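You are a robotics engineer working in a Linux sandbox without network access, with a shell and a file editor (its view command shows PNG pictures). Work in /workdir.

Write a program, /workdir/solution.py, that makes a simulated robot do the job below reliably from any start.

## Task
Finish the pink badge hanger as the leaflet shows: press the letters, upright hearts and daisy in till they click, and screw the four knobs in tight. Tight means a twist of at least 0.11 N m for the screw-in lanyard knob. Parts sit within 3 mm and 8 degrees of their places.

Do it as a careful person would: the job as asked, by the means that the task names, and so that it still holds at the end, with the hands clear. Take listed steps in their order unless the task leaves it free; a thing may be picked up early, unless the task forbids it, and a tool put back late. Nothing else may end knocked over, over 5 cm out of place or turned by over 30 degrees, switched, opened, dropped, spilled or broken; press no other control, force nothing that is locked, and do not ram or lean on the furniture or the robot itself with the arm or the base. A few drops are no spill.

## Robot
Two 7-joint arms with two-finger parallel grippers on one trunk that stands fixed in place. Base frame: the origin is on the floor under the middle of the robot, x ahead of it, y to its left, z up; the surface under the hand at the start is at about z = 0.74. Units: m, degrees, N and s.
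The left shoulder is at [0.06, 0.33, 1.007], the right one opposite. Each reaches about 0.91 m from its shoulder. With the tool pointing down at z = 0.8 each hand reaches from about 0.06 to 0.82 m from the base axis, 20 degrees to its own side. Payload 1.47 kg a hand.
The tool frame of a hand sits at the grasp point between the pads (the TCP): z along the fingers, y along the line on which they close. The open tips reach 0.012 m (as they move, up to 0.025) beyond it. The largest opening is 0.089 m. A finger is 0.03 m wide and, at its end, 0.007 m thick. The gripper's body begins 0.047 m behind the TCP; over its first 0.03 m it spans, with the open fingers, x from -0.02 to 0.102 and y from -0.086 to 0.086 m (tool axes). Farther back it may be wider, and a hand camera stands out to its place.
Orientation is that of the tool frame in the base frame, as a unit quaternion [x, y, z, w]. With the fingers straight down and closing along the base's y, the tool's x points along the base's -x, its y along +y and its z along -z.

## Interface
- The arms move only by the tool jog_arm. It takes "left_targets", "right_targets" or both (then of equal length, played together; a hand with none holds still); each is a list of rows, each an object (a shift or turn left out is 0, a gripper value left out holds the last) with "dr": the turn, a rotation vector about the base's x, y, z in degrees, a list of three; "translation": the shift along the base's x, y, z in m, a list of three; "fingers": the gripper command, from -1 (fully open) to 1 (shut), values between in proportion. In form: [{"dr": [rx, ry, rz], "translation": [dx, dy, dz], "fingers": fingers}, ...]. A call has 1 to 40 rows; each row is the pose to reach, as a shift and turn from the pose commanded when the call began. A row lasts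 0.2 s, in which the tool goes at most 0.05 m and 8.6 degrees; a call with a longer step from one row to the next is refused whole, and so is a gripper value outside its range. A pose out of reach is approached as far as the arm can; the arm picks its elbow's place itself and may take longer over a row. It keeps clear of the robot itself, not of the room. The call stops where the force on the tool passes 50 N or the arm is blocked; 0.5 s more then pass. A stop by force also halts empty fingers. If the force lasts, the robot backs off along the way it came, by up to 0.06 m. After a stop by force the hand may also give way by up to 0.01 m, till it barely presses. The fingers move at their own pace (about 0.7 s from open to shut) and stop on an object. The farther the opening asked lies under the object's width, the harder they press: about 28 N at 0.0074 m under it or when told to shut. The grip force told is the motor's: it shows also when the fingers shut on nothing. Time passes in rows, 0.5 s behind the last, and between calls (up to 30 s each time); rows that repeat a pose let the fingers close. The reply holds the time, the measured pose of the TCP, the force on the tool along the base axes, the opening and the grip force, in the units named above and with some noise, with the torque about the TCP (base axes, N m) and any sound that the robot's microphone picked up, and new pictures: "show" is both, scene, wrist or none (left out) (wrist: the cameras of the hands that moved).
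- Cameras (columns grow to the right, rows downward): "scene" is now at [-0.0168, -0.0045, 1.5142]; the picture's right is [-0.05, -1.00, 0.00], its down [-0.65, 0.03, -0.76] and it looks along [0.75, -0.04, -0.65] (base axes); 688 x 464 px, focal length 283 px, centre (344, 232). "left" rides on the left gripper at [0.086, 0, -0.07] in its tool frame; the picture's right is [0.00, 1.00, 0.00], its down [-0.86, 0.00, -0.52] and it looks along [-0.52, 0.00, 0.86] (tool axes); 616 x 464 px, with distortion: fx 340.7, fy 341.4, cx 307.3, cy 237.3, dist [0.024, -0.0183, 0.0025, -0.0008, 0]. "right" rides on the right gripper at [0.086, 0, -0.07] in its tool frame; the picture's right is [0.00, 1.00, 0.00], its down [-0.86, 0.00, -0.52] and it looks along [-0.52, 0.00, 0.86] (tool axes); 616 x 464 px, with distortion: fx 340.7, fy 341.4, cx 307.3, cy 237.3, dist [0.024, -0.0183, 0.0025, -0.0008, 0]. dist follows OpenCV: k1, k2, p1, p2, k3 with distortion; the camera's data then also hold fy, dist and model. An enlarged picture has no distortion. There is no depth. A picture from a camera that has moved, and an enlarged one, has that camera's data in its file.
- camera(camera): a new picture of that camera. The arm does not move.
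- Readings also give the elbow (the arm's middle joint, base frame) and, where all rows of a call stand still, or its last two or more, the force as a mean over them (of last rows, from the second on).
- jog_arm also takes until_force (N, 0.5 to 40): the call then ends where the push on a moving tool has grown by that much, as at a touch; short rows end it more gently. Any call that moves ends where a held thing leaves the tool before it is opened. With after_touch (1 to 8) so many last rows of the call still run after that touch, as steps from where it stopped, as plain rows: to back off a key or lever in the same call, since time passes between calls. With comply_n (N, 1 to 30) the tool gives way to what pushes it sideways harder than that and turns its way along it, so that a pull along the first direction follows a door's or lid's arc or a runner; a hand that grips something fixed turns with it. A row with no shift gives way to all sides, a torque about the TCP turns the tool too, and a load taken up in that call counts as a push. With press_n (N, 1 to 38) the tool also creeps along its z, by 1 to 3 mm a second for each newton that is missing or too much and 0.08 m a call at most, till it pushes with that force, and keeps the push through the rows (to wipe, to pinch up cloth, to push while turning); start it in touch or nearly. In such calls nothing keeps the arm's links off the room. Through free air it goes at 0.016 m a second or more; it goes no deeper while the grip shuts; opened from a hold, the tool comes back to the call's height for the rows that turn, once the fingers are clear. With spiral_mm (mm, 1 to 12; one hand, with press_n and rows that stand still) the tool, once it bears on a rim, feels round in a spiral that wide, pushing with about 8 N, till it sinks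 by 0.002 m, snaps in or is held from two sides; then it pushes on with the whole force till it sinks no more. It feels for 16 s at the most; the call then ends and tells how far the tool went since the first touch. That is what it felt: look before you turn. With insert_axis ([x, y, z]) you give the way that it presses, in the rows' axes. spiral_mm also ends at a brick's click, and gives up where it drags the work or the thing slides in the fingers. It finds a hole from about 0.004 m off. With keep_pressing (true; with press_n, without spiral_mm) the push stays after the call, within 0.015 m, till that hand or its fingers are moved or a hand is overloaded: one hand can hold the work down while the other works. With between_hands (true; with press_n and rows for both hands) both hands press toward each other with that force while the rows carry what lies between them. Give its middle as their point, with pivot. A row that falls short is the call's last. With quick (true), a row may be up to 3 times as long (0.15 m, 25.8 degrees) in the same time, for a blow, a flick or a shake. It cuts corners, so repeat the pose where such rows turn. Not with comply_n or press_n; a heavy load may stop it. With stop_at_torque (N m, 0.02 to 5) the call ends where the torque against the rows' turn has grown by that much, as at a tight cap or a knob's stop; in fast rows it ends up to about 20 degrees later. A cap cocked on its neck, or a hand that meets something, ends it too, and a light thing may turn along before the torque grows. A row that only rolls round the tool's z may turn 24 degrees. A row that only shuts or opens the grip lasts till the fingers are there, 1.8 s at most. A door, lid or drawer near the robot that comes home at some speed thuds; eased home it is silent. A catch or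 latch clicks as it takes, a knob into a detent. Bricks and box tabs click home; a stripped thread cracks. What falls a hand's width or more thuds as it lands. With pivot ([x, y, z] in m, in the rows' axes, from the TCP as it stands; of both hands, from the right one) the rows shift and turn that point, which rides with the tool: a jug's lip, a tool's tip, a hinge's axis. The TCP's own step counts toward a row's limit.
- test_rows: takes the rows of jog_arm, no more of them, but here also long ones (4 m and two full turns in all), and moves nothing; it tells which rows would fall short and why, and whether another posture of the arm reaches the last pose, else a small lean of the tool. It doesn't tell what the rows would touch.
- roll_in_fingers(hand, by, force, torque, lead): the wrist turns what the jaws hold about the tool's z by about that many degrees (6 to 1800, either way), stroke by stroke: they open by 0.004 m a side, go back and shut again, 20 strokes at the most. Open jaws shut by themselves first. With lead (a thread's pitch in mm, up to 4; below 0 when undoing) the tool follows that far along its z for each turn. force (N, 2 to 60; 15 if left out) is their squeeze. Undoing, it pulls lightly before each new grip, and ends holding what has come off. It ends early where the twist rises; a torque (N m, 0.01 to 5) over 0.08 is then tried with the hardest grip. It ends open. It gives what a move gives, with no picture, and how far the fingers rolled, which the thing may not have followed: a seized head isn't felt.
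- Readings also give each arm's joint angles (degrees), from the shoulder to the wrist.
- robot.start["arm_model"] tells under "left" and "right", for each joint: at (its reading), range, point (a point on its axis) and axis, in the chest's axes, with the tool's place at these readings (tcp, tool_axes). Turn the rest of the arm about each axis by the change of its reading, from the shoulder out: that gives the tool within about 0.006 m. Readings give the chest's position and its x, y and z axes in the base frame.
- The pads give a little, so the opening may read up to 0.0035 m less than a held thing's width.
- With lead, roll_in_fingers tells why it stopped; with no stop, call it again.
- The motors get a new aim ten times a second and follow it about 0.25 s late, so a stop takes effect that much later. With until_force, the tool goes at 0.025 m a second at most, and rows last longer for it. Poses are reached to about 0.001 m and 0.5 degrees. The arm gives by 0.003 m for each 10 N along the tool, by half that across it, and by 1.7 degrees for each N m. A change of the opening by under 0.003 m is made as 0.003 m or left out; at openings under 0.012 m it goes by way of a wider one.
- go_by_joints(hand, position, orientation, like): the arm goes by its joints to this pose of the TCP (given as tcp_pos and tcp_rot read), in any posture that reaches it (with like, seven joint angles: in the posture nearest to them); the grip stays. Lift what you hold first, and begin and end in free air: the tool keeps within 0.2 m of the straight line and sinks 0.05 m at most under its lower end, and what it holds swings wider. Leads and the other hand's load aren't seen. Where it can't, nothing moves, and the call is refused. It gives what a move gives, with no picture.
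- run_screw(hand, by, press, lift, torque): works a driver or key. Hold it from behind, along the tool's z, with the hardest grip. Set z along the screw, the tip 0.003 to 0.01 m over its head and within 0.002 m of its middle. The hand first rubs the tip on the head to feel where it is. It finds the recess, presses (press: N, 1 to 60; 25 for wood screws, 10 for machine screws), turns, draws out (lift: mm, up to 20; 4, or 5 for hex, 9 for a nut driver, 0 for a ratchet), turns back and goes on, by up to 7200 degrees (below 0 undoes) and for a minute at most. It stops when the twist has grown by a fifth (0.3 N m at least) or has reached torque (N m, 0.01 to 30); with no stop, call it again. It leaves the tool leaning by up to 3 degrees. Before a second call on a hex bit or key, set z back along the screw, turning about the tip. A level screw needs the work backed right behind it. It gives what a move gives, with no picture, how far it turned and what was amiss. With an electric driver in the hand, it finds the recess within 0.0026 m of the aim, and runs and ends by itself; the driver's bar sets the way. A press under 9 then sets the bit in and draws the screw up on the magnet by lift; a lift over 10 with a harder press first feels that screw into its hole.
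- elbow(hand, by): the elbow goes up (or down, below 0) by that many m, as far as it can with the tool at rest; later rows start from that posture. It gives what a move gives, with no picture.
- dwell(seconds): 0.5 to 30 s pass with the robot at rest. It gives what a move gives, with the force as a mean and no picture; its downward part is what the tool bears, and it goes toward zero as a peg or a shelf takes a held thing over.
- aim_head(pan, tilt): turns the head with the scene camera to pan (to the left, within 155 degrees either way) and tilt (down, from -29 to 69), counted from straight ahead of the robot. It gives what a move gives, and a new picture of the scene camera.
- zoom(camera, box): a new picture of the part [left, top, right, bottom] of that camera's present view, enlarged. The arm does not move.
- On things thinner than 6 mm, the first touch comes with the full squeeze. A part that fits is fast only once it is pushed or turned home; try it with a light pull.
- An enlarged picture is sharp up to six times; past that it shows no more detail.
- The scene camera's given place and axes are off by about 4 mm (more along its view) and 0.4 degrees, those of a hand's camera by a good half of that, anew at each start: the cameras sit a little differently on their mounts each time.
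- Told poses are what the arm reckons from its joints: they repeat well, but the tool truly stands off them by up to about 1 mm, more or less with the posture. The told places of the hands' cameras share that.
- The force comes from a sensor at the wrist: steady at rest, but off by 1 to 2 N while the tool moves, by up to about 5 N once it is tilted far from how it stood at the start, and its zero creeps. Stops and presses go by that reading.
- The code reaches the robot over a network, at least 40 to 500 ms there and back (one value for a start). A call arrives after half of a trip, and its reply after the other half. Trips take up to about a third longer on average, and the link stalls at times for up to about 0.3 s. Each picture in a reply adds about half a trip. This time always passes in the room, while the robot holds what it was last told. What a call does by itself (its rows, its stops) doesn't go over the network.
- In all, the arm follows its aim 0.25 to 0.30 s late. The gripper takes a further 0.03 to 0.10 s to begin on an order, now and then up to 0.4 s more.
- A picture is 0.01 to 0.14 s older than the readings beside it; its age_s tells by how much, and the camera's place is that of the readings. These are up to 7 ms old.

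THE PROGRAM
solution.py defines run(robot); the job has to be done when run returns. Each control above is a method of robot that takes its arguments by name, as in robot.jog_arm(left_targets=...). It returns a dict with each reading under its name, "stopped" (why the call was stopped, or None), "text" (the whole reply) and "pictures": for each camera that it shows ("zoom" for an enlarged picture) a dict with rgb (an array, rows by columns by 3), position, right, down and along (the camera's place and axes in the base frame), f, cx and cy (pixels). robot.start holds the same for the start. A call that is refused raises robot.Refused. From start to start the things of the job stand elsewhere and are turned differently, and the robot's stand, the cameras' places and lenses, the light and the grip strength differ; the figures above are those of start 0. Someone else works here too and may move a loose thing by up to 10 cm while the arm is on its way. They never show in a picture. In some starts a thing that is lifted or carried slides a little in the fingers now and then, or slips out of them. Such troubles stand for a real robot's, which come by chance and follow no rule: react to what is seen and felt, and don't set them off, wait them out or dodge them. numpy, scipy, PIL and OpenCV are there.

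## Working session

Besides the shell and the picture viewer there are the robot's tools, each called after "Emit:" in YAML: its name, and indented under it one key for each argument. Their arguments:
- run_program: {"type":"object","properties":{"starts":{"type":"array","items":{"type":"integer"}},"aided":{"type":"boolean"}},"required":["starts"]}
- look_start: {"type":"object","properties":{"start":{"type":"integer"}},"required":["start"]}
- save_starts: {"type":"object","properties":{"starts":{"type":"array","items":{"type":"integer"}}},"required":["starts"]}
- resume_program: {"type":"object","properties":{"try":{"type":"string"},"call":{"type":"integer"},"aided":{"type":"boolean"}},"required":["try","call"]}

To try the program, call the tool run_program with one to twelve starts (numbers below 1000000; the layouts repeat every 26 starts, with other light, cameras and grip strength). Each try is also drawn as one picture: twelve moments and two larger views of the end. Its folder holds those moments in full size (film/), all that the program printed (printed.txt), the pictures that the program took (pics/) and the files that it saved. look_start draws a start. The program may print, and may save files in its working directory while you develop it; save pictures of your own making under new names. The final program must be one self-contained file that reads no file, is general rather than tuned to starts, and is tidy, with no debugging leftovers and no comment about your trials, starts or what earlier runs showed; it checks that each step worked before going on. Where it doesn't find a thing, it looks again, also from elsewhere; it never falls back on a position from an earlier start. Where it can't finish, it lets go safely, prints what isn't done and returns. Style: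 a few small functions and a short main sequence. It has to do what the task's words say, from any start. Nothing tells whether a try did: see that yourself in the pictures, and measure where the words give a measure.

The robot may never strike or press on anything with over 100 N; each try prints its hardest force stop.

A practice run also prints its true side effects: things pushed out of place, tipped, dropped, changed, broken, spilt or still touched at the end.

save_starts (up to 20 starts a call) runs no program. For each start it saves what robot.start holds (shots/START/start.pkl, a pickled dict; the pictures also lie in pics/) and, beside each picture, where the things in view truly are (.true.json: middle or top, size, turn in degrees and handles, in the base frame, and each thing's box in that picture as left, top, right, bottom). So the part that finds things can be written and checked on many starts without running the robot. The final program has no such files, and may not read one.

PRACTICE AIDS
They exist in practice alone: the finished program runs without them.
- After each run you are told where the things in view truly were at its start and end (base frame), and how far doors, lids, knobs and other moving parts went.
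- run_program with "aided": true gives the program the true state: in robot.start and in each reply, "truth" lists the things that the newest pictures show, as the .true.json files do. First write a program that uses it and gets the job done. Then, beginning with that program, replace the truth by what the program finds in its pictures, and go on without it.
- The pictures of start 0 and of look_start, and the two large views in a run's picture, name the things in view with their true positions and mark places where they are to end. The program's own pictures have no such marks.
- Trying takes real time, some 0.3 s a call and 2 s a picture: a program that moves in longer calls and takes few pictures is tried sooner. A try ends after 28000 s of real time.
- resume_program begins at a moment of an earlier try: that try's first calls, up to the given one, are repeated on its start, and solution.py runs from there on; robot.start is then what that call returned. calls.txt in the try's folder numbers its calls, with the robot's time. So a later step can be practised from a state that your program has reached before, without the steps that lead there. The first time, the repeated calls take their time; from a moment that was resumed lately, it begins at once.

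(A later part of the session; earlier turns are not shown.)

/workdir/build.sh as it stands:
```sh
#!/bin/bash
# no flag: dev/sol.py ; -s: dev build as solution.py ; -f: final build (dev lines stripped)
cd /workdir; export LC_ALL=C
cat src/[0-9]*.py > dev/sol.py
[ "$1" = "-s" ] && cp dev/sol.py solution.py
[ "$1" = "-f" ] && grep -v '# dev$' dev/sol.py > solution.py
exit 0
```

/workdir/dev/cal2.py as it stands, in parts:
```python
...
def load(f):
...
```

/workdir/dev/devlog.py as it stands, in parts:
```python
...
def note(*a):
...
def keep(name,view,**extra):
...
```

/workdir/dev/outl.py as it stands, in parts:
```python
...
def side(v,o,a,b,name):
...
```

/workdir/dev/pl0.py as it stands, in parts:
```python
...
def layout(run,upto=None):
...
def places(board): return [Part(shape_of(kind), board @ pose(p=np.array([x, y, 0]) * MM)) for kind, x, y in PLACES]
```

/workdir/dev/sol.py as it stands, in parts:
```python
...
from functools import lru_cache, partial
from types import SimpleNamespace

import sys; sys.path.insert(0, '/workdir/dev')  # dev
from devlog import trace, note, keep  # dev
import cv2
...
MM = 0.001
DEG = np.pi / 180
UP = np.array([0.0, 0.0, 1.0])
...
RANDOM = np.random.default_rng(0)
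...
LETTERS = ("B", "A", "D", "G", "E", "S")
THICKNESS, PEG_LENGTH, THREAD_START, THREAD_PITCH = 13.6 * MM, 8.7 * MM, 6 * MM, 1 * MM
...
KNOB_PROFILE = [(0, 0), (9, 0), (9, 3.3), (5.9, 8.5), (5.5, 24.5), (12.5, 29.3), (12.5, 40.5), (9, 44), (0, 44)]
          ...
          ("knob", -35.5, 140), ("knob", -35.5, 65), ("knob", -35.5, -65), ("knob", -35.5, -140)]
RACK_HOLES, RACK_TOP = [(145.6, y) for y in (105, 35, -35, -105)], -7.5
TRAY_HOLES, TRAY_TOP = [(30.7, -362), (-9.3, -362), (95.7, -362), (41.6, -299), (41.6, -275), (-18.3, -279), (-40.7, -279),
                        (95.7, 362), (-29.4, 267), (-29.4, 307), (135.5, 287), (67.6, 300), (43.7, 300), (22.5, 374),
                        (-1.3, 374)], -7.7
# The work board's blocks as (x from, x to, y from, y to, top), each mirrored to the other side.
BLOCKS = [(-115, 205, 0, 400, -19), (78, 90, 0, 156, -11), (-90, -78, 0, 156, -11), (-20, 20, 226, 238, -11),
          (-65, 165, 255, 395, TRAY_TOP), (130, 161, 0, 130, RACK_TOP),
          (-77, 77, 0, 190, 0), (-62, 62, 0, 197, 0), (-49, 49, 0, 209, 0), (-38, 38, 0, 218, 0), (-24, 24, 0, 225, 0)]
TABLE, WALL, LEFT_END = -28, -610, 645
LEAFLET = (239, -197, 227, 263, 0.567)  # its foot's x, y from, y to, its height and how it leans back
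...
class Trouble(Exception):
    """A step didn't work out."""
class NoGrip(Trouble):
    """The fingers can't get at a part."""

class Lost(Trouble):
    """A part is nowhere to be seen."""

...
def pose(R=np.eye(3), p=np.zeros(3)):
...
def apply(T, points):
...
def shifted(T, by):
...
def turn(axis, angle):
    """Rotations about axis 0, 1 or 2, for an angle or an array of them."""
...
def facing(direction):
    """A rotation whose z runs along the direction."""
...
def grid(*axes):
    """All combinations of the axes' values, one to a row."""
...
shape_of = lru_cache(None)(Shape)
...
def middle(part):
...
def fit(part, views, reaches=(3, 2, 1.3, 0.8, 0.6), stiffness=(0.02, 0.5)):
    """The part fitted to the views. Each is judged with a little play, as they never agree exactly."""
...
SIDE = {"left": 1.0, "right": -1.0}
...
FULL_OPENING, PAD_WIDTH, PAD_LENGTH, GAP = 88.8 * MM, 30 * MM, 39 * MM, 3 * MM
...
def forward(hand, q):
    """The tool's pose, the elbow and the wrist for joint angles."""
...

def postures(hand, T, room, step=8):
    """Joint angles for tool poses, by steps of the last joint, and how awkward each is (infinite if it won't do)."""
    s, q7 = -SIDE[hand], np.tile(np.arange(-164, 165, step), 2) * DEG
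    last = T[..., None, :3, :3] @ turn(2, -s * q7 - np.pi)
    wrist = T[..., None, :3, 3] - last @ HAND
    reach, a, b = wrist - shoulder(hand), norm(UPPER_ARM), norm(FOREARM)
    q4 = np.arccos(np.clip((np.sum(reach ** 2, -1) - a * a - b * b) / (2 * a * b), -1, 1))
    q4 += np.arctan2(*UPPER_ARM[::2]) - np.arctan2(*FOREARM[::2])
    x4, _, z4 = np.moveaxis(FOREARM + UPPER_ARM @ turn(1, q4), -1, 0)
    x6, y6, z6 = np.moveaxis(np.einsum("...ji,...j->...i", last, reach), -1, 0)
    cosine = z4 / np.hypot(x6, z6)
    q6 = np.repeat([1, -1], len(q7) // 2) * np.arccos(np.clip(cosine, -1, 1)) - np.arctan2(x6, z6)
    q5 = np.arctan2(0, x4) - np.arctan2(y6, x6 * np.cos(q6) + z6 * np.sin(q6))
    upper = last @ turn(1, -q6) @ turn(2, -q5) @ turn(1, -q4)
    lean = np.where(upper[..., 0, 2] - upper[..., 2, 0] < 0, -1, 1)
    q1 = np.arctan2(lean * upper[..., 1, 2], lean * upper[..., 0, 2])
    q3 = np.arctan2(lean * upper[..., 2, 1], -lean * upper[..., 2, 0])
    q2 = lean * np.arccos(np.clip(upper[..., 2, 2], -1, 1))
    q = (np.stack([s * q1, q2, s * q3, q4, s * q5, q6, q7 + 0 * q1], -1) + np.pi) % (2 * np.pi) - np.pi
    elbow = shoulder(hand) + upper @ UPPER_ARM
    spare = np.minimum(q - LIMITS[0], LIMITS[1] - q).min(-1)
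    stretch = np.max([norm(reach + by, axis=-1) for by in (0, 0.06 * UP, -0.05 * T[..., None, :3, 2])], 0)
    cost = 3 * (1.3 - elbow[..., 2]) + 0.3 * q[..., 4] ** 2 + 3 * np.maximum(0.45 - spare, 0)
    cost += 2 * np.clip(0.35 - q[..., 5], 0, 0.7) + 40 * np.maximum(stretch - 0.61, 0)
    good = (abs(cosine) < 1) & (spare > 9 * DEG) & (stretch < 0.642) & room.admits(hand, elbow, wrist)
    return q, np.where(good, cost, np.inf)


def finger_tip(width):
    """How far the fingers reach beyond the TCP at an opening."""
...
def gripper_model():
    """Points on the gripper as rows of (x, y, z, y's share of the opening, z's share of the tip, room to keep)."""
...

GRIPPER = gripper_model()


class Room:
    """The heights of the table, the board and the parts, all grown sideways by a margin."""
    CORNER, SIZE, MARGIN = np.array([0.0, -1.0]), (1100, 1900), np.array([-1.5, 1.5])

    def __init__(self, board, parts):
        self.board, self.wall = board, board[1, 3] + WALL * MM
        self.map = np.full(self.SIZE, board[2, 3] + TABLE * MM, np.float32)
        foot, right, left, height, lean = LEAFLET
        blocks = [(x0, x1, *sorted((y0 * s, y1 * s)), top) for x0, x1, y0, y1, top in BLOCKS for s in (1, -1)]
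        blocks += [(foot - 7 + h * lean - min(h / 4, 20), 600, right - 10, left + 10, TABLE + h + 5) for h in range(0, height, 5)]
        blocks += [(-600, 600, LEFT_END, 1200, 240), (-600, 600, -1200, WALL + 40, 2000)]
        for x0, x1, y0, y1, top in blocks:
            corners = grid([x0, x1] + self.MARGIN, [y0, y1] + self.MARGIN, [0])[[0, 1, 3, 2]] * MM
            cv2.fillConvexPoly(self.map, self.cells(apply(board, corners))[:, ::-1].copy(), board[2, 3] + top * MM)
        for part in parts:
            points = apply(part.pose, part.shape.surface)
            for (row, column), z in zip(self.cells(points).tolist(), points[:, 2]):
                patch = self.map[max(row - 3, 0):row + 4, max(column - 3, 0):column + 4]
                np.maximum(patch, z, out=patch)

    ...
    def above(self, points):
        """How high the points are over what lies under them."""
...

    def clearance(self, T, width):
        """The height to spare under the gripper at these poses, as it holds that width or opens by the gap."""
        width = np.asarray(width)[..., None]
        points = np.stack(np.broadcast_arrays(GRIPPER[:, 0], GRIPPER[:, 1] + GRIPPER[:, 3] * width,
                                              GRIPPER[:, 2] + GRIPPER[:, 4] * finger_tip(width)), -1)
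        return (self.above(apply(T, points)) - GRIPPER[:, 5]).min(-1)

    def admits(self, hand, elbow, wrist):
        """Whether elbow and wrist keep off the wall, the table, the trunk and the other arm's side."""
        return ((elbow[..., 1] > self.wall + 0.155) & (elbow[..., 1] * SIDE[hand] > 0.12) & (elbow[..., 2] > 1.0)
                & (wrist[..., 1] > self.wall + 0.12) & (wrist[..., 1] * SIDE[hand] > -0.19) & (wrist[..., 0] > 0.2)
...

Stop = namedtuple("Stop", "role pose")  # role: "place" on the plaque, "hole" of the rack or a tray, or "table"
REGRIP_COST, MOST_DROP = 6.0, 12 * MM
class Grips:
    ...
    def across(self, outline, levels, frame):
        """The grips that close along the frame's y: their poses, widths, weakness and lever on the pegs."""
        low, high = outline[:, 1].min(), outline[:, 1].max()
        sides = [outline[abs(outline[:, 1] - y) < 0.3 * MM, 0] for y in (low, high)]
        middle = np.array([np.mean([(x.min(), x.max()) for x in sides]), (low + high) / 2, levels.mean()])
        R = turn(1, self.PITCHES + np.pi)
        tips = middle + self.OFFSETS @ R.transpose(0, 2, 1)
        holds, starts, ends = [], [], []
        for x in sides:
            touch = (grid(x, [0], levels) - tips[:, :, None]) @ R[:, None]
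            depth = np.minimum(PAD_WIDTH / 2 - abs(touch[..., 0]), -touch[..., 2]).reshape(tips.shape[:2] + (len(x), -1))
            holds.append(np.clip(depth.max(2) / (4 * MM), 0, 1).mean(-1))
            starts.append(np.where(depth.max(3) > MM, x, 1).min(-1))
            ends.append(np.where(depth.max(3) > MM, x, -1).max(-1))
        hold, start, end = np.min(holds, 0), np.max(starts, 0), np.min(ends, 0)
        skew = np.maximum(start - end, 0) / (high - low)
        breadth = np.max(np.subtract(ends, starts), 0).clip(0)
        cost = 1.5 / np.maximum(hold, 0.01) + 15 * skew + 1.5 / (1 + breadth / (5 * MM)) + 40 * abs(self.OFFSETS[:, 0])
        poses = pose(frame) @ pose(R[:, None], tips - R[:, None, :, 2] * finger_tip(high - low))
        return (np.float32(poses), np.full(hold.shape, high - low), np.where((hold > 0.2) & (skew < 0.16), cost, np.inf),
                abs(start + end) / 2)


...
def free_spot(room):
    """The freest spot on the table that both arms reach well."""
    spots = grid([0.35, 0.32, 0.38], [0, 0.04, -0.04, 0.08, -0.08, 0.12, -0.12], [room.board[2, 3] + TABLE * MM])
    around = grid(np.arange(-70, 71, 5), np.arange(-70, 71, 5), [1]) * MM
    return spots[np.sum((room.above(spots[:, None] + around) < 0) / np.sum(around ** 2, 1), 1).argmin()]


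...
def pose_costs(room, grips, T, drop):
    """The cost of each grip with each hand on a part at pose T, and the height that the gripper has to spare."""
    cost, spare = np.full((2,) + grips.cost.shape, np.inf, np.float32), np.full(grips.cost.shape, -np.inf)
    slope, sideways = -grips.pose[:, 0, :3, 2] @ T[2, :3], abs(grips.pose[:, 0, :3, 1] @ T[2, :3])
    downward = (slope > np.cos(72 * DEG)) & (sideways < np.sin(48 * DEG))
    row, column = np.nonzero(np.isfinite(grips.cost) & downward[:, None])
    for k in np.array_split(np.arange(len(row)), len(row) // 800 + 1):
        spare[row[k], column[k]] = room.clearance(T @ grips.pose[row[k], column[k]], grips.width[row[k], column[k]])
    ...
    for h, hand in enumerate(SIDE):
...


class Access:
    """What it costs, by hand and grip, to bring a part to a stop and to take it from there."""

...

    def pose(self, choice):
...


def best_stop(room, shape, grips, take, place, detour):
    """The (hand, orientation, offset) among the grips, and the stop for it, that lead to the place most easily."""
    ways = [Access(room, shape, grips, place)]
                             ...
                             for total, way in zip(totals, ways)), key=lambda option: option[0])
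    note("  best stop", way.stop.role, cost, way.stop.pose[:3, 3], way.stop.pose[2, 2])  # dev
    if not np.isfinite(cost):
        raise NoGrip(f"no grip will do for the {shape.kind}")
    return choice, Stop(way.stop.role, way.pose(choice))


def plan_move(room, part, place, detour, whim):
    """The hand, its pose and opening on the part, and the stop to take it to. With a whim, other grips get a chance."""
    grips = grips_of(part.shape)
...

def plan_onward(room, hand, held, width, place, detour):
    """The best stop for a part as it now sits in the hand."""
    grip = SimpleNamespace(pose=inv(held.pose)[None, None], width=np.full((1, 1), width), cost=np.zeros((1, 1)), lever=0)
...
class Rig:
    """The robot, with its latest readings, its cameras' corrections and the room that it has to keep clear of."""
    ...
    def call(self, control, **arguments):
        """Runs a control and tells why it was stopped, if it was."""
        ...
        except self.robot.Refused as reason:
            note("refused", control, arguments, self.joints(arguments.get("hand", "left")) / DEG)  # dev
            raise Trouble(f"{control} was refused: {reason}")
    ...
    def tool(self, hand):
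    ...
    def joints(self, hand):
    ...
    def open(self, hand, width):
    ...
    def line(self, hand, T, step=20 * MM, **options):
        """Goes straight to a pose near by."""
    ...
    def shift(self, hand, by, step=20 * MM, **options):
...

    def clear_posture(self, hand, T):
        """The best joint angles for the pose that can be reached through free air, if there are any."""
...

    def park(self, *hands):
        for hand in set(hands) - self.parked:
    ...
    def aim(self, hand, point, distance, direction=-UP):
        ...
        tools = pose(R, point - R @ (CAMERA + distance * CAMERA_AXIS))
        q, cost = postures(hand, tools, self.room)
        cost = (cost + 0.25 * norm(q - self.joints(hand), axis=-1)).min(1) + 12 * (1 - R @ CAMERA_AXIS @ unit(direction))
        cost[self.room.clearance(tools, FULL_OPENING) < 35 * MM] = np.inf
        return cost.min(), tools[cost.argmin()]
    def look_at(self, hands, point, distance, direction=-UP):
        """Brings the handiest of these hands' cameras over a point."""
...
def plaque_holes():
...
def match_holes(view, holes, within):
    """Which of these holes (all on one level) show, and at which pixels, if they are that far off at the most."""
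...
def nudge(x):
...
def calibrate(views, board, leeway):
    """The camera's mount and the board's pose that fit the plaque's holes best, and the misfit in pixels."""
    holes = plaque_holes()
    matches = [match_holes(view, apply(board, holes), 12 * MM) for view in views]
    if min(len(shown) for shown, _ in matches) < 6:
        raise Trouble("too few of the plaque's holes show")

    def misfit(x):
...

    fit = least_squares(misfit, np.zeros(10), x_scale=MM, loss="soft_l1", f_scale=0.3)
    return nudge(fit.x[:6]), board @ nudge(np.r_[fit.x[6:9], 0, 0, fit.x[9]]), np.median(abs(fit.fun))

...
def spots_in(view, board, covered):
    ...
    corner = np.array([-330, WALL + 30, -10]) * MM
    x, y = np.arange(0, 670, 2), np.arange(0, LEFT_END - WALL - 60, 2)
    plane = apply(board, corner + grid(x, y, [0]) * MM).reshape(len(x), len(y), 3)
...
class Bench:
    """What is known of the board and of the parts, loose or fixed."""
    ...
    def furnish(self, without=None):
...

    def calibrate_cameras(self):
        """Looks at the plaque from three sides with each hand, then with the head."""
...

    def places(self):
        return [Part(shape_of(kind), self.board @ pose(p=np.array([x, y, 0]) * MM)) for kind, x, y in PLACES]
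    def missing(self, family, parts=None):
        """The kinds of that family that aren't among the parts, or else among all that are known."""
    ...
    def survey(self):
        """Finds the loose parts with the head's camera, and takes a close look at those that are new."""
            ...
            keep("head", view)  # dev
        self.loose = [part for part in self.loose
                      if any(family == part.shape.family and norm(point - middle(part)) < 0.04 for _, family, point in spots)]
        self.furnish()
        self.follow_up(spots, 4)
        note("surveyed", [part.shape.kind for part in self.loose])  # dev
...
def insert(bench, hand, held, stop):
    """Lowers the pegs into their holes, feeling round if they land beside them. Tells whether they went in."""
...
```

```bash
cd /workdir; cp -r src dev/src_bak2; python - <<'E'
import re
def sub(f,a,b,n=1):
    s=open(f).read(); assert s.count(a)>=1,(f,a); open(f,'w').write(s.replace(a,b) if n==0 else s.replace(a,b,n))
f='src/1_head.py'
s=open(f).read()
i=s.index('RACK_HOLES'); j=s.index("# The work board's blocks")
s=s[:i]+s[j:]
s=s.replace('(-65, 165, 255, 395, TRAY_TOP), (130, 161, 0, 130, RACK_TOP)','(-65, 165, 255, 395, -7.7), (130, 161, 0, 130, -7.5)')
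s=s.replace('TABLE, WALL, LEFT_END = -28, -610, 645','TABLE, WALL, LEFT_END, DECK = -28, -610, 605, 58  # no part stands as high as the deck')
s=s.replace('''class Lost(Trouble):
    """A part is nowhere to be seen."""''','''class Lost(Trouble):
    """A part isn't where it was thought to be."""''')
open(f,'w').write(s)

f='src/5_arm.py'
s=open(f).read()
s=s.replace('''def postures(hand, T, room, step=8):
    """Joint angles for tool poses, by steps of the last joint, and how awkward each is (infinite if it won't do)."""''',
'''def postures(hand, T, room, step=8, rise=0.1):
    """Joint angles for tool poses, by steps of the last joint, and how awkward each is (infinite if it won't do).

    The tool must still be able to rise by that much.
    """''')
s=s.replace('''for by in (0, 0.06 * UP, -0.05 * T[..., None, :3, 2])], 0)''','''for by in (0, rise * UP)], 0)''')
s=s.replace('''(stretch < 0.642) & room.admits(hand, elbow, wrist)''','''(stretch < 0.643) & (room.leeway(hand, elbow, wrist) > 0)''')
s=s.replace('''GRIPPER = gripper_model()

''','''GRIPPER = gripper_model()


def gripper_points(T, width):
    """The gripper at these poses, as it holds that width or opens by the gap, lowered by the room to keep."""
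    width = np.asarray(width)[..., None]
    points = np.stack(np.broadcast_arrays(GRIPPER[:, 0], GRIPPER[:, 1] + GRIPPER[:, 3] * width,
                                          GRIPPER[:, 2] + GRIPPER[:, 4] * finger_tip(width)), -1)
    return apply(T, points) - GRIPPER[:, 5:] * UP

''')
s=s.replace('''self.board, self.wall = board, board[1, 3] + WALL * MM''','''self.board, self.wall, self.deck = board, board[1, 3] + WALL * MM, board[2, 3] + DECK * MM''')
s=s.replace('''(-600, 600, LEFT_END, 1200, 240)''','''(-600, 600, LEFT_END + 20, 1200, 140)''')
i=s.index('    def clearance(self')
s=s[:i]+'''    def clearance(self, T, width):
        """The height to spare under the gripper at these poses."""
        return self.above(gripper_points(T, width)).min(-1)

    def leeway(self, hand, elbow, wrist):
        """By how much elbow and wrist keep off the wall, the table, the trunk and the other arm's side."""
        return np.min([elbow[..., 1] - self.wall - 0.155, elbow[..., 1] * SIDE[hand] - 0.12, elbow[..., 2] - 1.0,
                       wrist[..., 1] - self.wall - 0.12, wrist[..., 1] * SIDE[hand] + 0.19, wrist[..., 0] - 0.2,
                       self.above(wrist) - 0.1], 0)
'''
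open(f,'w').write(s)
sub('src/9_survey.py','np.arange(0, LEFT_END - WALL - 60, 2)','np.arange(0, LEFT_END - WALL - 45, 2)')
E
cat > src/6_plan.py <<'E'


# ---------------------------------------------------------------- planning grips and stops on the way

Stop = namedtuple("Stop", "role pose")  # role: "place" on the plaque, or "table" for taking the part anew
REGRIP_COST, MOST_DROP = 6.0, 12 * MM


class Grips:
    """Ways to pinch a shape across its outline or by its faces: tool poses in its frame, by orientation and by offset."""
    PITCHES = np.arange(-180, 180, 10) * DEG
    OFFSETS = grid([-10, -5, 0, 5, 10], [0], [-3, -1, 1, 3, 5, 8, 11]) * MM

    def __init__(self, shape):
        if shape.rings:
            rim, levels = shape.points[shape.is_body & (shape.points[:, 2] == 0)], np.linspace(0, THICKNESS, 7)
            rim = np.vstack([rim, np.c_[shape.rings[0], 0 * shape.rings[0][:, 0]]])
            patch, frames = np.linspace(-3, 3, 3) * MM, turn(0, np.array([90, -90]) * DEG)
            faces = grid([0], [0], [-PEG_LENGTH, THICKNESS])[:, None] + grid(patch, [0], [0])
            ways = [self.across(faces.reshape(-1, 3) @ frame, patch, frame) for frame in frames]
        else:
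            (radius, low), (_, high) = np.array(KNOB_PROFILE[5:7]) * MM
            rim, levels, ways = np.array([[0, -radius, 0], [0, radius, 0]]), np.linspace(low, high, 7), []
        angles = np.arange(0, 360 / shape.symmetry, 7.5 if shape.family == "letter" else 11.25) * DEG
        ways += [self.across(rim @ frame, levels, frame) for frame in turn(2, angles)]
        self.pose, self.width, self.cost, self.lever = (np.concatenate(column) for column in zip(*ways))
        useful = np.isfinite(self.cost).any(1)
        for name, column in vars(self).items():
            setattr(self, name, column[useful])

    def across(self, rim, levels, frame):
        """The grips that close along the frame's y: their poses, widths, weakness and lever on the pegs."""
        low, high = rim[:, 1].min(), rim[:, 1].max()
        sides = [rim[abs(rim[:, 1] - y) < 0.3 * MM, 0] for y in (low, high)]
        centre = np.array([np.mean([(x.min(), x.max()) for x in sides]), (low + high) / 2, levels.mean()])
        R = turn(1, self.PITCHES + np.pi)
        tips = centre + self.OFFSETS @ R.transpose(0, 2, 1)
        holds, starts, ends = [], [], []
        for x in sides:
            touch = (grid(x, [0], levels) - tips[:, :, None]) @ R[:, None]
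            depth = np.minimum(PAD_WIDTH / 2 - abs(touch[..., 0]), -touch[..., 2]).reshape(tips.shape[:2] + (len(x), -1))
            holds.append(np.clip(depth.max(2) / (4 * MM), 0, 1).mean(-1))
            starts.append(np.where(depth.max(3) > MM, x, 1).min(-1))
            ends.append(np.where(depth.max(3) > MM, x, -1).max(-1))
        hold, start, end = np.min(holds, 0), np.max(starts, 0), np.min(ends, 0)
        skew = np.maximum(start - end, 0) / (high - low)
        breadth = np.max(np.subtract(ends, starts), 0).clip(0)
        cost = 1.5 / np.maximum(hold, 0.01) + 15 * skew + 1.5 / (1 + breadth / (5 * MM)) + 40 * abs(self.OFFSETS[:, 0])
        poses = pose(frame) @ pose(R[:, None], tips - R[:, None, :, 2] * finger_tip(high - low))
        return (np.float32(poses), np.full(hold.shape, high - low), np.where((hold > 0.2) & (skew < 0.16), cost, np.inf),
                abs(start + end) / 2)


grips_of = lru_cache(None)(Grips)


@lru_cache(None)
def laying_poses(shape):
    """Poses for letting go of the shape on the level z = 0: steady ones, and those from which it tips face up."""
    centre = shape.corner + np.argwhere(shape.solid).mean(0) * shape.CELL
    hull = ConvexHull(shape.points - centre)
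    corners, found = hull.points[hull.vertices], []
    nudges = np.vstack([turn(2, np.arange(16) * np.pi / 8) @ turn(1, lean * DEG) @ UP for lean in (7, 14, 21)])
    steady = [-np.array(down) for *down, level in hull.equations[np.argsort(-hull.equations[:, 3])]
              if (corners @ facing(-np.array(down)) @ -nudges.T).max(0).min() > -level * (1 if shape.rings else 0.99)]
    tipping = turn(2, np.arange(8 if shape.rings else 0) * np.pi / 4) @ turn(1, 45 * DEG) @ UP
    for up in steady + list(tipping):
        useful = up[2] > 0.7 or abs(up[2]) < 0.2
        if useful and all(np.max(shape.twins[:, :3, :3] @ up @ T[2, :3]) < 0.97 for T in found):
            found.append(pose(facing(up).T, -np.min(corners @ up) * UP - centre @ facing(up)))
    return found


def free_spot(room):
    """The freest spot on the table that both arms reach well."""
    spots = grid([0.35, 0.32, 0.38], [0, 0.04, -0.04, 0.08, -0.08, 0.12, -0.12], [room.board[2, 3] + TABLE * MM])
    around = grid(np.arange(-70, 71, 5), np.arange(-70, 71, 5), [1]) * MM
    return spots[np.sum((room.above(spots[:, None] + around) < 0) / np.sum(around ** 2, 1), 1).argmin()]


def pose_costs(room, grips, T, drop):
    """The cost of each grip with each hand on a part at pose T, and the height that the gripper has to spare."""
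    cost, spare = np.full((2,) + grips.cost.shape, np.inf, np.float32), np.full(grips.cost.shape, -np.inf)
    slope, sideways = -grips.pose[:, 0, :3, 2] @ T[2, :3], abs(grips.pose[:, 0, :3, 1] @ T[2, :3])
    downward = (slope > np.cos(72 * DEG)) & (sideways < np.sin(48 * DEG))
    row, column = np.nonzero(np.isfinite(grips.cost) & downward[:, None])
    for k in np.array_split(np.arange(len(row)), len(row) // 800 + 1):
        spare[row[k], column[k]] = room.clearance(T @ grips.pose[row[k], column[k]], grips.width[row[k], column[k]])
    i = np.flatnonzero(spare.max(1) > -drop)
    tight = np.where(spare[i] > -drop, 0.35 * np.maximum(1 - spare[i] / MM, 0), np.inf)
    tools = T @ grips.pose[i, (tight + grips.cost[i]).argmin(1)]
    for h, hand in enumerate(SIDE):
        cost[h, i] = (postures(hand, tools, room)[1].min(-1) + 4 * (1 - slope[i]) + 3 * sideways[i] ** 2)[:, None] + tight
    return cost, spare


class Access:
    """What it costs, by hand and grip, to bring a part to a stop and to take it from there."""

    def __init__(self, room, shape, grips, stop):
        self.stop, self.twins = stop, shape.twins
        drop = {"table": MOST_DROP, "place": 2 * MM}.get(stop.role, 0)
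        costs, spare = map(np.array, zip(*(pose_costs(room, grips, stop.pose @ twin, drop) for twin in self.twins)))
        self.bring, self.twin = costs.min(0), costs.argmin(0)
        self.take = np.where(spare[:, None] > 0, costs, np.inf).min(0) + grips.cost
        if stop.role == "place":
            self.bring += 0.2 * grips.lever / MM + 4 * (1 + grips.pose[..., 2, 2])

    def best(self, take, onward=0):
        """The least cost of getting here and onward, with the (hand, orientation, offset) and the stop that it is for."""
        total = take + self.bring + onward
        choice = np.unravel_index(total.argmin(), total.shape)
        return total[choice], choice, Stop(self.stop.role, self.stop.pose @ self.twins[self.twin[choice]])


def table_options(room, shape, grips, take, place):
    """The best way to each stop on the table. Where no grip leads on to the place, the more upright is the better."""
    spot, last = free_spot(room), Access(room, shape, grips_of(shape), place)
    for T in laying_poses(shape) if np.isfinite(last.bring).any() else []:
        for yaw in np.arange(0, 360, 90 if shape.rings else 45) * DEG:
            stop = Stop("table", pose(turn(2, yaw), spot) @ T)
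            way = Access(room, shape, grips_of(shape), stop)
            onward = REGRIP_COST + min(last.best(way.take)[0], 30 - 15 * T[2, 2])
            yield (way if grips is grips_of(shape) else Access(room, shape, grips, stop)).best(take, onward)


def best_stop(room, shape, grips, take, place, detour):
    """The (hand, orientation, offset) among the grips, and the stop for it, that lead to the place most easily."""
    options = [] if detour else [Access(room, shape, grips, place).best(take)]
    if np.isfinite(take).any() and (detour or options[0][0] > take.min() + REGRIP_COST + 6):
        options += table_options(room, shape, grips, take, place)
    cost, choice, stop = min(options, key=lambda option: option[0], default=(np.inf, None, place))
    note("  best stop", stop.role, cost, stop.pose[:3, 3], stop.pose[2, 2])  # dev
    if not np.isfinite(cost):
        raise NoGrip(f"no grip will do for the {shape.kind}")
    return choice, stop


def plan_move(room, part, place, detour, whim):
    """The hand, its pose and opening on the part, and the stop to take it to. With a whim, other grips get a chance."""
    grips = grips_of(part.shape)
    source = Access(room, part.shape, grips, Stop("source", part.pose))
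    take = source.take + RANDOM.uniform(0, whim, source.take.shape[:2] + (1,))
    choice, stop = best_stop(room, part.shape, grips, take, place, detour)
    grip = source.twins[source.twin[choice]] @ grips.pose[choice[1:]]
    stop = Stop(stop.role, stop.pose @ grips.pose[choice[1:]] @ inv(grip))
    return list(SIDE)[choice[0]], grip, grips.width[choice[1:]], stop


def plan_onward(room, hand, held, width, place, detour):
    """The best stop for a part as it now sits in the hand."""
    grip = SimpleNamespace(pose=inv(held.pose)[None, None], width=np.full((1, 1), width), cost=np.zeros((1, 1)), lever=0)
    take = np.where(np.array(list(SIDE)) == hand, 0, np.inf)[:, None, None]
    return best_stop(room, held.shape, grip, take, place, detour)[1]
E
./build.sh; cd dev; cat > t.py <<'E'
from pl0 import *
import sol,time
sol.note=lambda *a:print(*a)
for k in LETTERS+('heart','daisy','knob'):
    sh=shape_of(k); print(k,grips_of(sh).cost.shape,[int(np.arccos(T[2,2])/DEG) for T in laying_poses(sh)])
def diag(run,kind,xy,upto=None):
    board,parts=layout(run,upto)
    p=min([q for q in parts if q.shape.kind==kind],key=lambda q:norm(middle(q)[:2]-xy))
    room=Room(board,[q for q in parts if q is not p]); pl=[q for q in places(board) if q.shape is p.shape][0]
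    t=time.time()
    try:
        h,g,w,st=plan_move(room,p,Stop('place',pl.pose),False,0); print(run,kind,h,'pick y,z',(p.pose@g)[:3,1:3].T.ravel(),'put',(st.pose@g)[:3,1:3].T.ravel(),w,time.time()-t)
    except NoGrip as e: print(e)
diag('013_start3','A',[0.729,-0.506])
diag('013_start22','heart',[0.743,-0.501])
diag('013_start13','heart',[0.575,-0.65])
diag('013_start5','A',[0.42,-0.31],86)
E
python t.py
```

```text
B (1088, 35) [16, 90, 90, 90, 90, 45, 45, 45, 45, 45, 45, 45, 45]
A (934, 35) [15, 90, 90, 90, 45, 45, 45, 45, 45, 45, 45, 45]
D (1224, 35) [15, 90, 90, 45, 45, 45, 45, 45, 45, 45, 45]
G (1584, 35) [22, 23, 90, 90, 45, 45, 45, 45, 45, 45, 45, 45]
E (648, 35) [16, 90, 90, 90, 90, 45, 45, 45, 45, 45, 45, 45, 45]
S (504, 35) [28, 90, 90, 45, 45, 45, 45]
heart (1080, 35) [90, 90, 90, 38, 45, 45, 45, 45, 45, 45, 45]
daisy (216, 35) [33, 90, 45]
knob (36, 35) [83]
  best stop table 17.33538958154839 [0.354 0.005 0.758] 0.7071067811865476
013_start3 A right pick y,z [ 0.002  1.    -0.007  0.401 -0.007 -0.916] put [ 0.     0.707 -0.707  0.    -0.707 -0.707] 0.0223 2.8676645755767822
  best stop place inf [0.585 0.046 0.769] 1.0
no grip will do for the heart
  best stop table 16.289045410576392 [0.346 0.002 0.748] 0.7071067811865476
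013_start13 heart right pick y,z [-0.829  0.56  -0.007  0.105  0.144 -0.984] put [ 0.    -1.    -0.     0.574  0.    -0.819] 0.026021529547664953 3.180483341217041
  best stop table 17.377603215426767 [ 0.354 -0.035  0.758] 0.7071067811865476
013_start5 A right pick y,z [ 0.981 -0.196 -0.001 -0.047 -0.233 -0.971] put [ 0.     0.707 -0.707 -0.174 -0.696 -0.696] 0.0223 2.63800311088562
```

```bash
cd /workdir; ls shots | tr '\n' ' '; python - <<'E'
import json,glob,numpy as np
P=[]
for s in range(26):
    seen={}
    try:
        for c in ('scene','left','right'):
            for t in json.load(open(f'shots/{s}/pics/000_{c}.true.json'))['things']: seen[(t['name'],tuple(t['centre']))]=t
    except FileNotFoundError: continue
    c=[t['centre'][1] for t in seen.values() if 'plaque' in t['name']][0]
    for t in seen.values():
        if any(k in t['name'] for k in('letter','heart','daisy','knob')): P.append((s,t['name'].split()[-1],t['centre'][0],t['centre'][1],t['centre'][1]-c,t['centre'][2],t.get('tilt'),c))
print(len(P))
A=np.array([p[2:6] for p in P]); print(np.percentile(A,[0,2,10,50,90,98,100],axis=0).round(3))
for p in sorted(P,key=lambda p:-np.hypot(p[2]-0.06,abs(p[3])-0.33))[:25]: print(p[0],p[1],np.round(p[2:6],3),p[6],'reach %.3f'%np.hypot(p[2]-0.06,abs(p[3])-0.33))
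import collections
print(collections.Counter((('L' if len(p[1])==1 else p[1]),int(round(p[6]/45))*45) for p in P))
E
```

```text
0 1 10 11 12 13 14 15 16 17 18 19 2 20 21 22 23 24 25 26 27 28 3 4 5 52 6 7 8 9 Traceback (most recent call last):
  File "<stdin>", line 9, in <module>
IndexError: list index out of range
```

```bash
cd /workdir; cat > dev/lay.py <<'E'
import json,glob,numpy as np
def truth(s):
    seen={}
    for c in ('scene','left','right'):
        for t in json.load(open(f'/workdir/shots/{s}/pics/000_{c}.true.json'))['things']: seen[(t['name'],tuple(t['centre']))]=t
    c=[t['centre'][1] for t in seen.values() if 'plaque' in t['name'] or 'work board' in t['name']]
    return (c[0] if c else np.nan),[t for t in seen.values() if any(k in t['name'] for k in('letter','heart','daisy','knob'))]
E
cd dev; python - <<'E'
from lay import *
P=[]
for s in range(26):
    c,T=truth(s); print(s,c,len(T),end=' | ')
    for t in T: P.append((s,t['name'].split()[-1],t['centre'][0],t['centre'][1],t['centre'][1]-c,t['centre'][2],t.get('tilt'),c))
print(len(P))
A=np.array([p[2:6] for p in P]); print(np.nanpercentile(A,[0,2,10,50,90,98,100],axis=0).round(3))
for p in sorted(P,key=lambda p:-np.hypot(p[2]-0.06,abs(p[3])-0.33))[:22]: print(p[0],p[1],np.round(p[2:6],3),p[6],'reach %.3f'%np.hypot(p[2]-0.06,abs(p[3])-0.33))
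import collections
print(sorted(collections.Counter((('L' if len(p[1])==1 else p[1]),int(round(p[6]/45))*45) for p in P).items()))
E
```

```text
0 -0.025 13 | 1 -0.025 13 | 2 -0.125 13 | 3 -0.075 13 | 4 -0.075 13 | 5 -0.025 13 | 6 nan 13 | 7 -0.225 13 | 8 -0.125 13 | 9 -0.225 13 | 10 -0.225 13 | 11 -0.125 13 | 12 -0.225 13 | 13 -0.225 12 | 14 -0.075 13 | 15 -0.175 13 | 16 -0.075 13 | 17 -0.025 13 | 18 -0.125 13 | 19 -0.025 13 | 20 -0.225 12 | 21 -0.125 13 | 22 -0.125 12 | 23 -0.225 13 | 24 -0.025 13 | 25 -0.125 13 | 335
[[ 0.341 -0.663 -0.459  0.749]
 [ 0.4   -0.603 -0.428  0.749]
 [ 0.442 -0.487 -0.362  0.751]
 [ 0.672 -0.072  0.073  0.759]
 [ 0.754  0.247  0.371  0.762]
 [ 0.776  0.338  0.415  0.763]
 [ 0.812  0.405  0.517  0.766]]
0 knob [0.766 0.01  0.035 0.755] 65 reach 0.775
14 knob [0.766 0.041 0.116 0.755] 65 reach 0.763
22 heart [ 0.749 -0.005  0.12   0.759] 40 reach 0.762
3 knob [0.756 0.025 0.1   0.756] 99 reach 0.760
10 knob [0.765 0.048 0.273 0.756] 99 reach 0.759
21 knob [0.75  0.016 0.141 0.76 ] 83 reach 0.758
5 knob [ 0.743 -0.003  0.022  0.76 ] 83 reach 0.757
16 knob [ 0.812 -0.397 -0.322  0.751] 83 reach 0.755
23 a [ 0.791 -0.517 -0.292  0.754] 90 reach 0.755
12 g [ 0.737 -0.015  0.21   0.76 ] 0 reach 0.747
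20 b [ 0.735 -0.012  0.213  0.757] 17 reach 0.746
1 knob [ 0.756 -0.062 -0.037  0.756] 99 reach 0.746
7 s [ 0.741 -0.634 -0.409  0.754] 38 reach 0.746
12 heart [0.752 0.056 0.281 0.759] 40 reach 0.744
1 heart [0.802 0.372 0.397 0.751] 180 reach 0.743
3 knob [ 0.742 -0.038  0.037  0.76 ] 83 reach 0.742
15 e [ 0.726 -0.007  0.168  0.757] 17 reach 0.740
4 heart [0.785 0.181 0.256 0.753] 90 reach 0.740
17 heart [0.795 0.247 0.272 0.751] 180 reach 0.740
18 heart [ 0.754 -0.584 -0.459  0.751] 180 reach 0.739
8 knob [ 0.746 -0.056  0.069  0.76 ] 83 reach 0.739
25 knob [ 0.765 -0.115  0.01   0.755] 65 reach 0.737
[(('L', 0), 93), (('L', 45), 53), (('L', 90), 5), (('L', 180), 3), (('daisy', 0), 16), (('daisy', 45), 8), (('daisy', 90), 1), (('daisy', 180), 1), (('heart', 0), 2), (('heart', 45), 26), (('heart', 90), 16), (('heart', 180), 7), (('knob', 45), 8), (('knob', 90), 96)]
```

```bash
cd /workdir; python - <<'E'
f='src/7_rig.py'
s=open(f).read()
i=s.index('    def clear_posture('); j=s.index('    def park(')
s=s[:i]+'''    def headroom(self, hand, T):
        """How high the gripper and its load are, at these poses, over anything that may lie or stand there."""
        points = np.concatenate([gripper_points(T, self.width(hand)), apply(T, self.load[hand])], -2)
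        return np.minimum(self.room.above(points), points[..., 2] - self.room.deck).min(-1)

    def clear_posture(self, hand, above, T):
        """The best joint angles for going down to T from above it that can be reached through free air, if any."""
        now = self.joints(hand)
        (q, _), (high, low) = postures(hand, np.array([above, T]), self.room, 1, 0)
        cost = high + np.minimum(low, 10) + 0.4 * norm(q - now, axis=1)
        for goal in q[np.argsort(cost)[:np.isfinite(cost).sum():4][:15]]:
            tools, elbow, wrist = forward(hand, np.linspace(now, goal, 40)[3:])
            if self.headroom(hand, tools).min() > 0 and self.room.leeway(hand, elbow, wrist).min() > -0.02:
                return goal
        return None

    def go(self, hand, q, splits=3):
        """Goes to these joint angles, in halves if the whole way is refused."""
        T = forward(hand, q)[0]
        try:
            return self.call("go_by_joints", hand=hand, position=T[:3, 3].tolist(), like=(q / DEG).tolist(),
                             orientation=Rotation.from_matrix(T[:3, :3]).as_quat().tolist())
        except Trouble:
            if not splits:
                raise
            return self.go(hand, (self.joints(hand) + q) / 2, splits - 1) or self.go(hand, q, splits - 1)

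    def swing(self, hand, T):
        """Rises over all parts, goes across by the joints, and comes down gently to the pose."""
        for height in (0.015, 0.04, 0.07, 0.11, 0.16):
            lack = np.clip(height - self.headroom(hand, np.array([self.tool(hand), T])), 0, 0.25)
            stopped = lack[0] > 5 * MM and self.shift(hand, lack[0] * UP)
            q = self.clear_posture(hand, shifted(T, lack[1] * UP), T)
            if stopped or q is not None:
                stopped = (stopped or self.go(hand, q) or self.call("dwell", seconds=0.5)
                           or lack[1] and self.line(hand, T, 5 * MM, until_force=5))
                if stopped:
                    raise Trouble(f"the {hand} arm was stopped: {stopped}")
                return
        raise Trouble(f"the {hand} arm has no free way")

    def travel(self, hand, T):
        """Goes to a pose once the other arm is out of the way."""
        self.park(*(set(SIDE) - {hand}))
        self.parked.discard(hand)
        self.swing(hand, T)

'''+s[j:]
s=s.replace('''q, cost = postures(hand, tools, self.room)
''','''q, cost = postures(hand, tools, self.room, rise=0.03)
''')
s=s.replace('''cost[self.room.clearance(tools, FULL_OPENING) < 35 * MM] = np.inf''','''cost[np.minimum(self.room.clearance(tools, FULL_OPENING) - 0.02, self.headroom(hand, tools)) < 0.015] = np.inf''')
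s=s.replace('''note("refused", control, arguments, self.joints(arguments.get("hand", "left")) / DEG)  # dev''','''note("refused", control, str(reason)[:200], np.array(arguments.get("like", 0)), self.joints(arguments.get("hand", "left")) / DEG)  # dev''')
open(f,'w').write(s)

f='src/9a_job.py'
s=open(f).read()
i=s.index('    def calibrate_cameras('); j=s.index('    def places(')
s=s[:i]+'''    def plaque_views(self, hand):
        """Pictures from several sides in which enough of the plaque's holes show."""
        point = apply(self.board, np.array([[0.01, 0.1 * (hand == "left"), 0]]))[0]
        for x, y in ((0.5, 0), (0, -0.6), (-0.3, 0), (0.4, -0.4), (0, 0), (0.3, 0.3)):
            with suppress(Trouble):
                view = self.rig.view(self.rig.look_at([hand], point, 0.28, np.array([x, y * SIDE[hand], -1])))
                if len(match_holes(view, apply(self.board, plaque_holes()), 12 * MM)[0]) >= 6:
                    yield view

    def calibrate_cameras(self):
        """Looks at the plaque from three sides with each hand, then with the head."""
        rig, boards = self.rig, []
        for hand in ("right", "left"):
            views = list(islice(self.plaque_views(hand), 3))
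            if len(views) < 2:
                raise Trouble("too few of the plaque's holes show")
            rig.mount[hand], board = calibrate(views, self.board, 0.02)
            note("calibrated", hand, rig.mount[hand][:3, 3] / MM, board[:3, 3] / MM)  # dev
            boards.append(board)
        self.board = pose(Rotation.from_matrix(np.array(boards)[:, :3, :3]).mean().as_matrix(), np.mean(boards, 0)[:3, 3])
        self.furnish()
        rig.park(*SIDE)
        rig.mount["scene"] = calibrate([rig.view("scene", apply(self.board, 1.2 * plaque_holes()))], self.board, 1e-4)[0]

'''+s[j:]
s=s.replace('''        self.loose = [part for part in self.loose
                      if any(family == part.shape.family and norm(point - middle(part)) < 0.04 for _, family, point in spots)]
        self.furnish()
''','')
open(f,'w').write(s)

f='src/8_board.py'
s=open(f).read()
s=s.replace('''that fit the plaque's holes best, and the misfit in pixels."""''','''that fit the plaque's holes best."""''')
s=s.replace('''    if min(len(shown) for shown, _ in matches) < 6:
        raise Trouble("too few of the plaque's holes show")
''','')
s=s.replace('''    fit = least_squares(misfit, np.zeros(10), x_scale=MM, loss="soft_l1", f_scale=0.3)
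    return nudge(fit.x[:6]), board @ nudge(np.r_[fit.x[6:9], 0, 0, fit.x[9]]), np.median(abs(fit.fun))''','''    x = least_squares(misfit, np.zeros(10), x_scale=MM, loss="soft_l1", f_scale=0.3).x
    return nudge(x[:6]), board @ nudge(np.r_[x[6:9], 0, 0, x[9]])''')
open(f,'w').write(s)
f='src/1_head.py'
s=open(f).read()
s=s.replace('from types import','from itertools import islice\nfrom types import')
open(f,'w').write(s)
E
cat >> dev/devlog.py <<'E'
def dump(name,bench,**extra):
    rig=bench.rig
    d=dict(board=bench.board,loose=[(p.shape.kind,p.pose) for p in bench.loose],fixed=[(p.shape.kind,p.pose) for p in bench.fixed],mount=rig.mount,parked=rig.parked,q={h:rig.joints(h) for h in ('left','right')},**extra)
    pickle.dump(d,open('%s.pickle'%name,'wb'))
E
sed -i 's/from devlog import trace, note, keep  # dev/from devlog import trace, note, keep, dump  # dev/' src/1_head.py
./build.sh; cat > solution.py <<'E'
import sys; sys.path.insert(0,'/workdir/dev')
from sol import *
def run(robot):
    rig=Rig(robot); bench=Bench(rig); bench.survey()
    for place in bench.places():
        if bench.missing(place.shape.family):
            note('MISSING',bench.missing(place.shape.family)); bench.survey(); break
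    dump('layout',bench)
    print(len(bench.loose))
E
```

```text
(no output)
```

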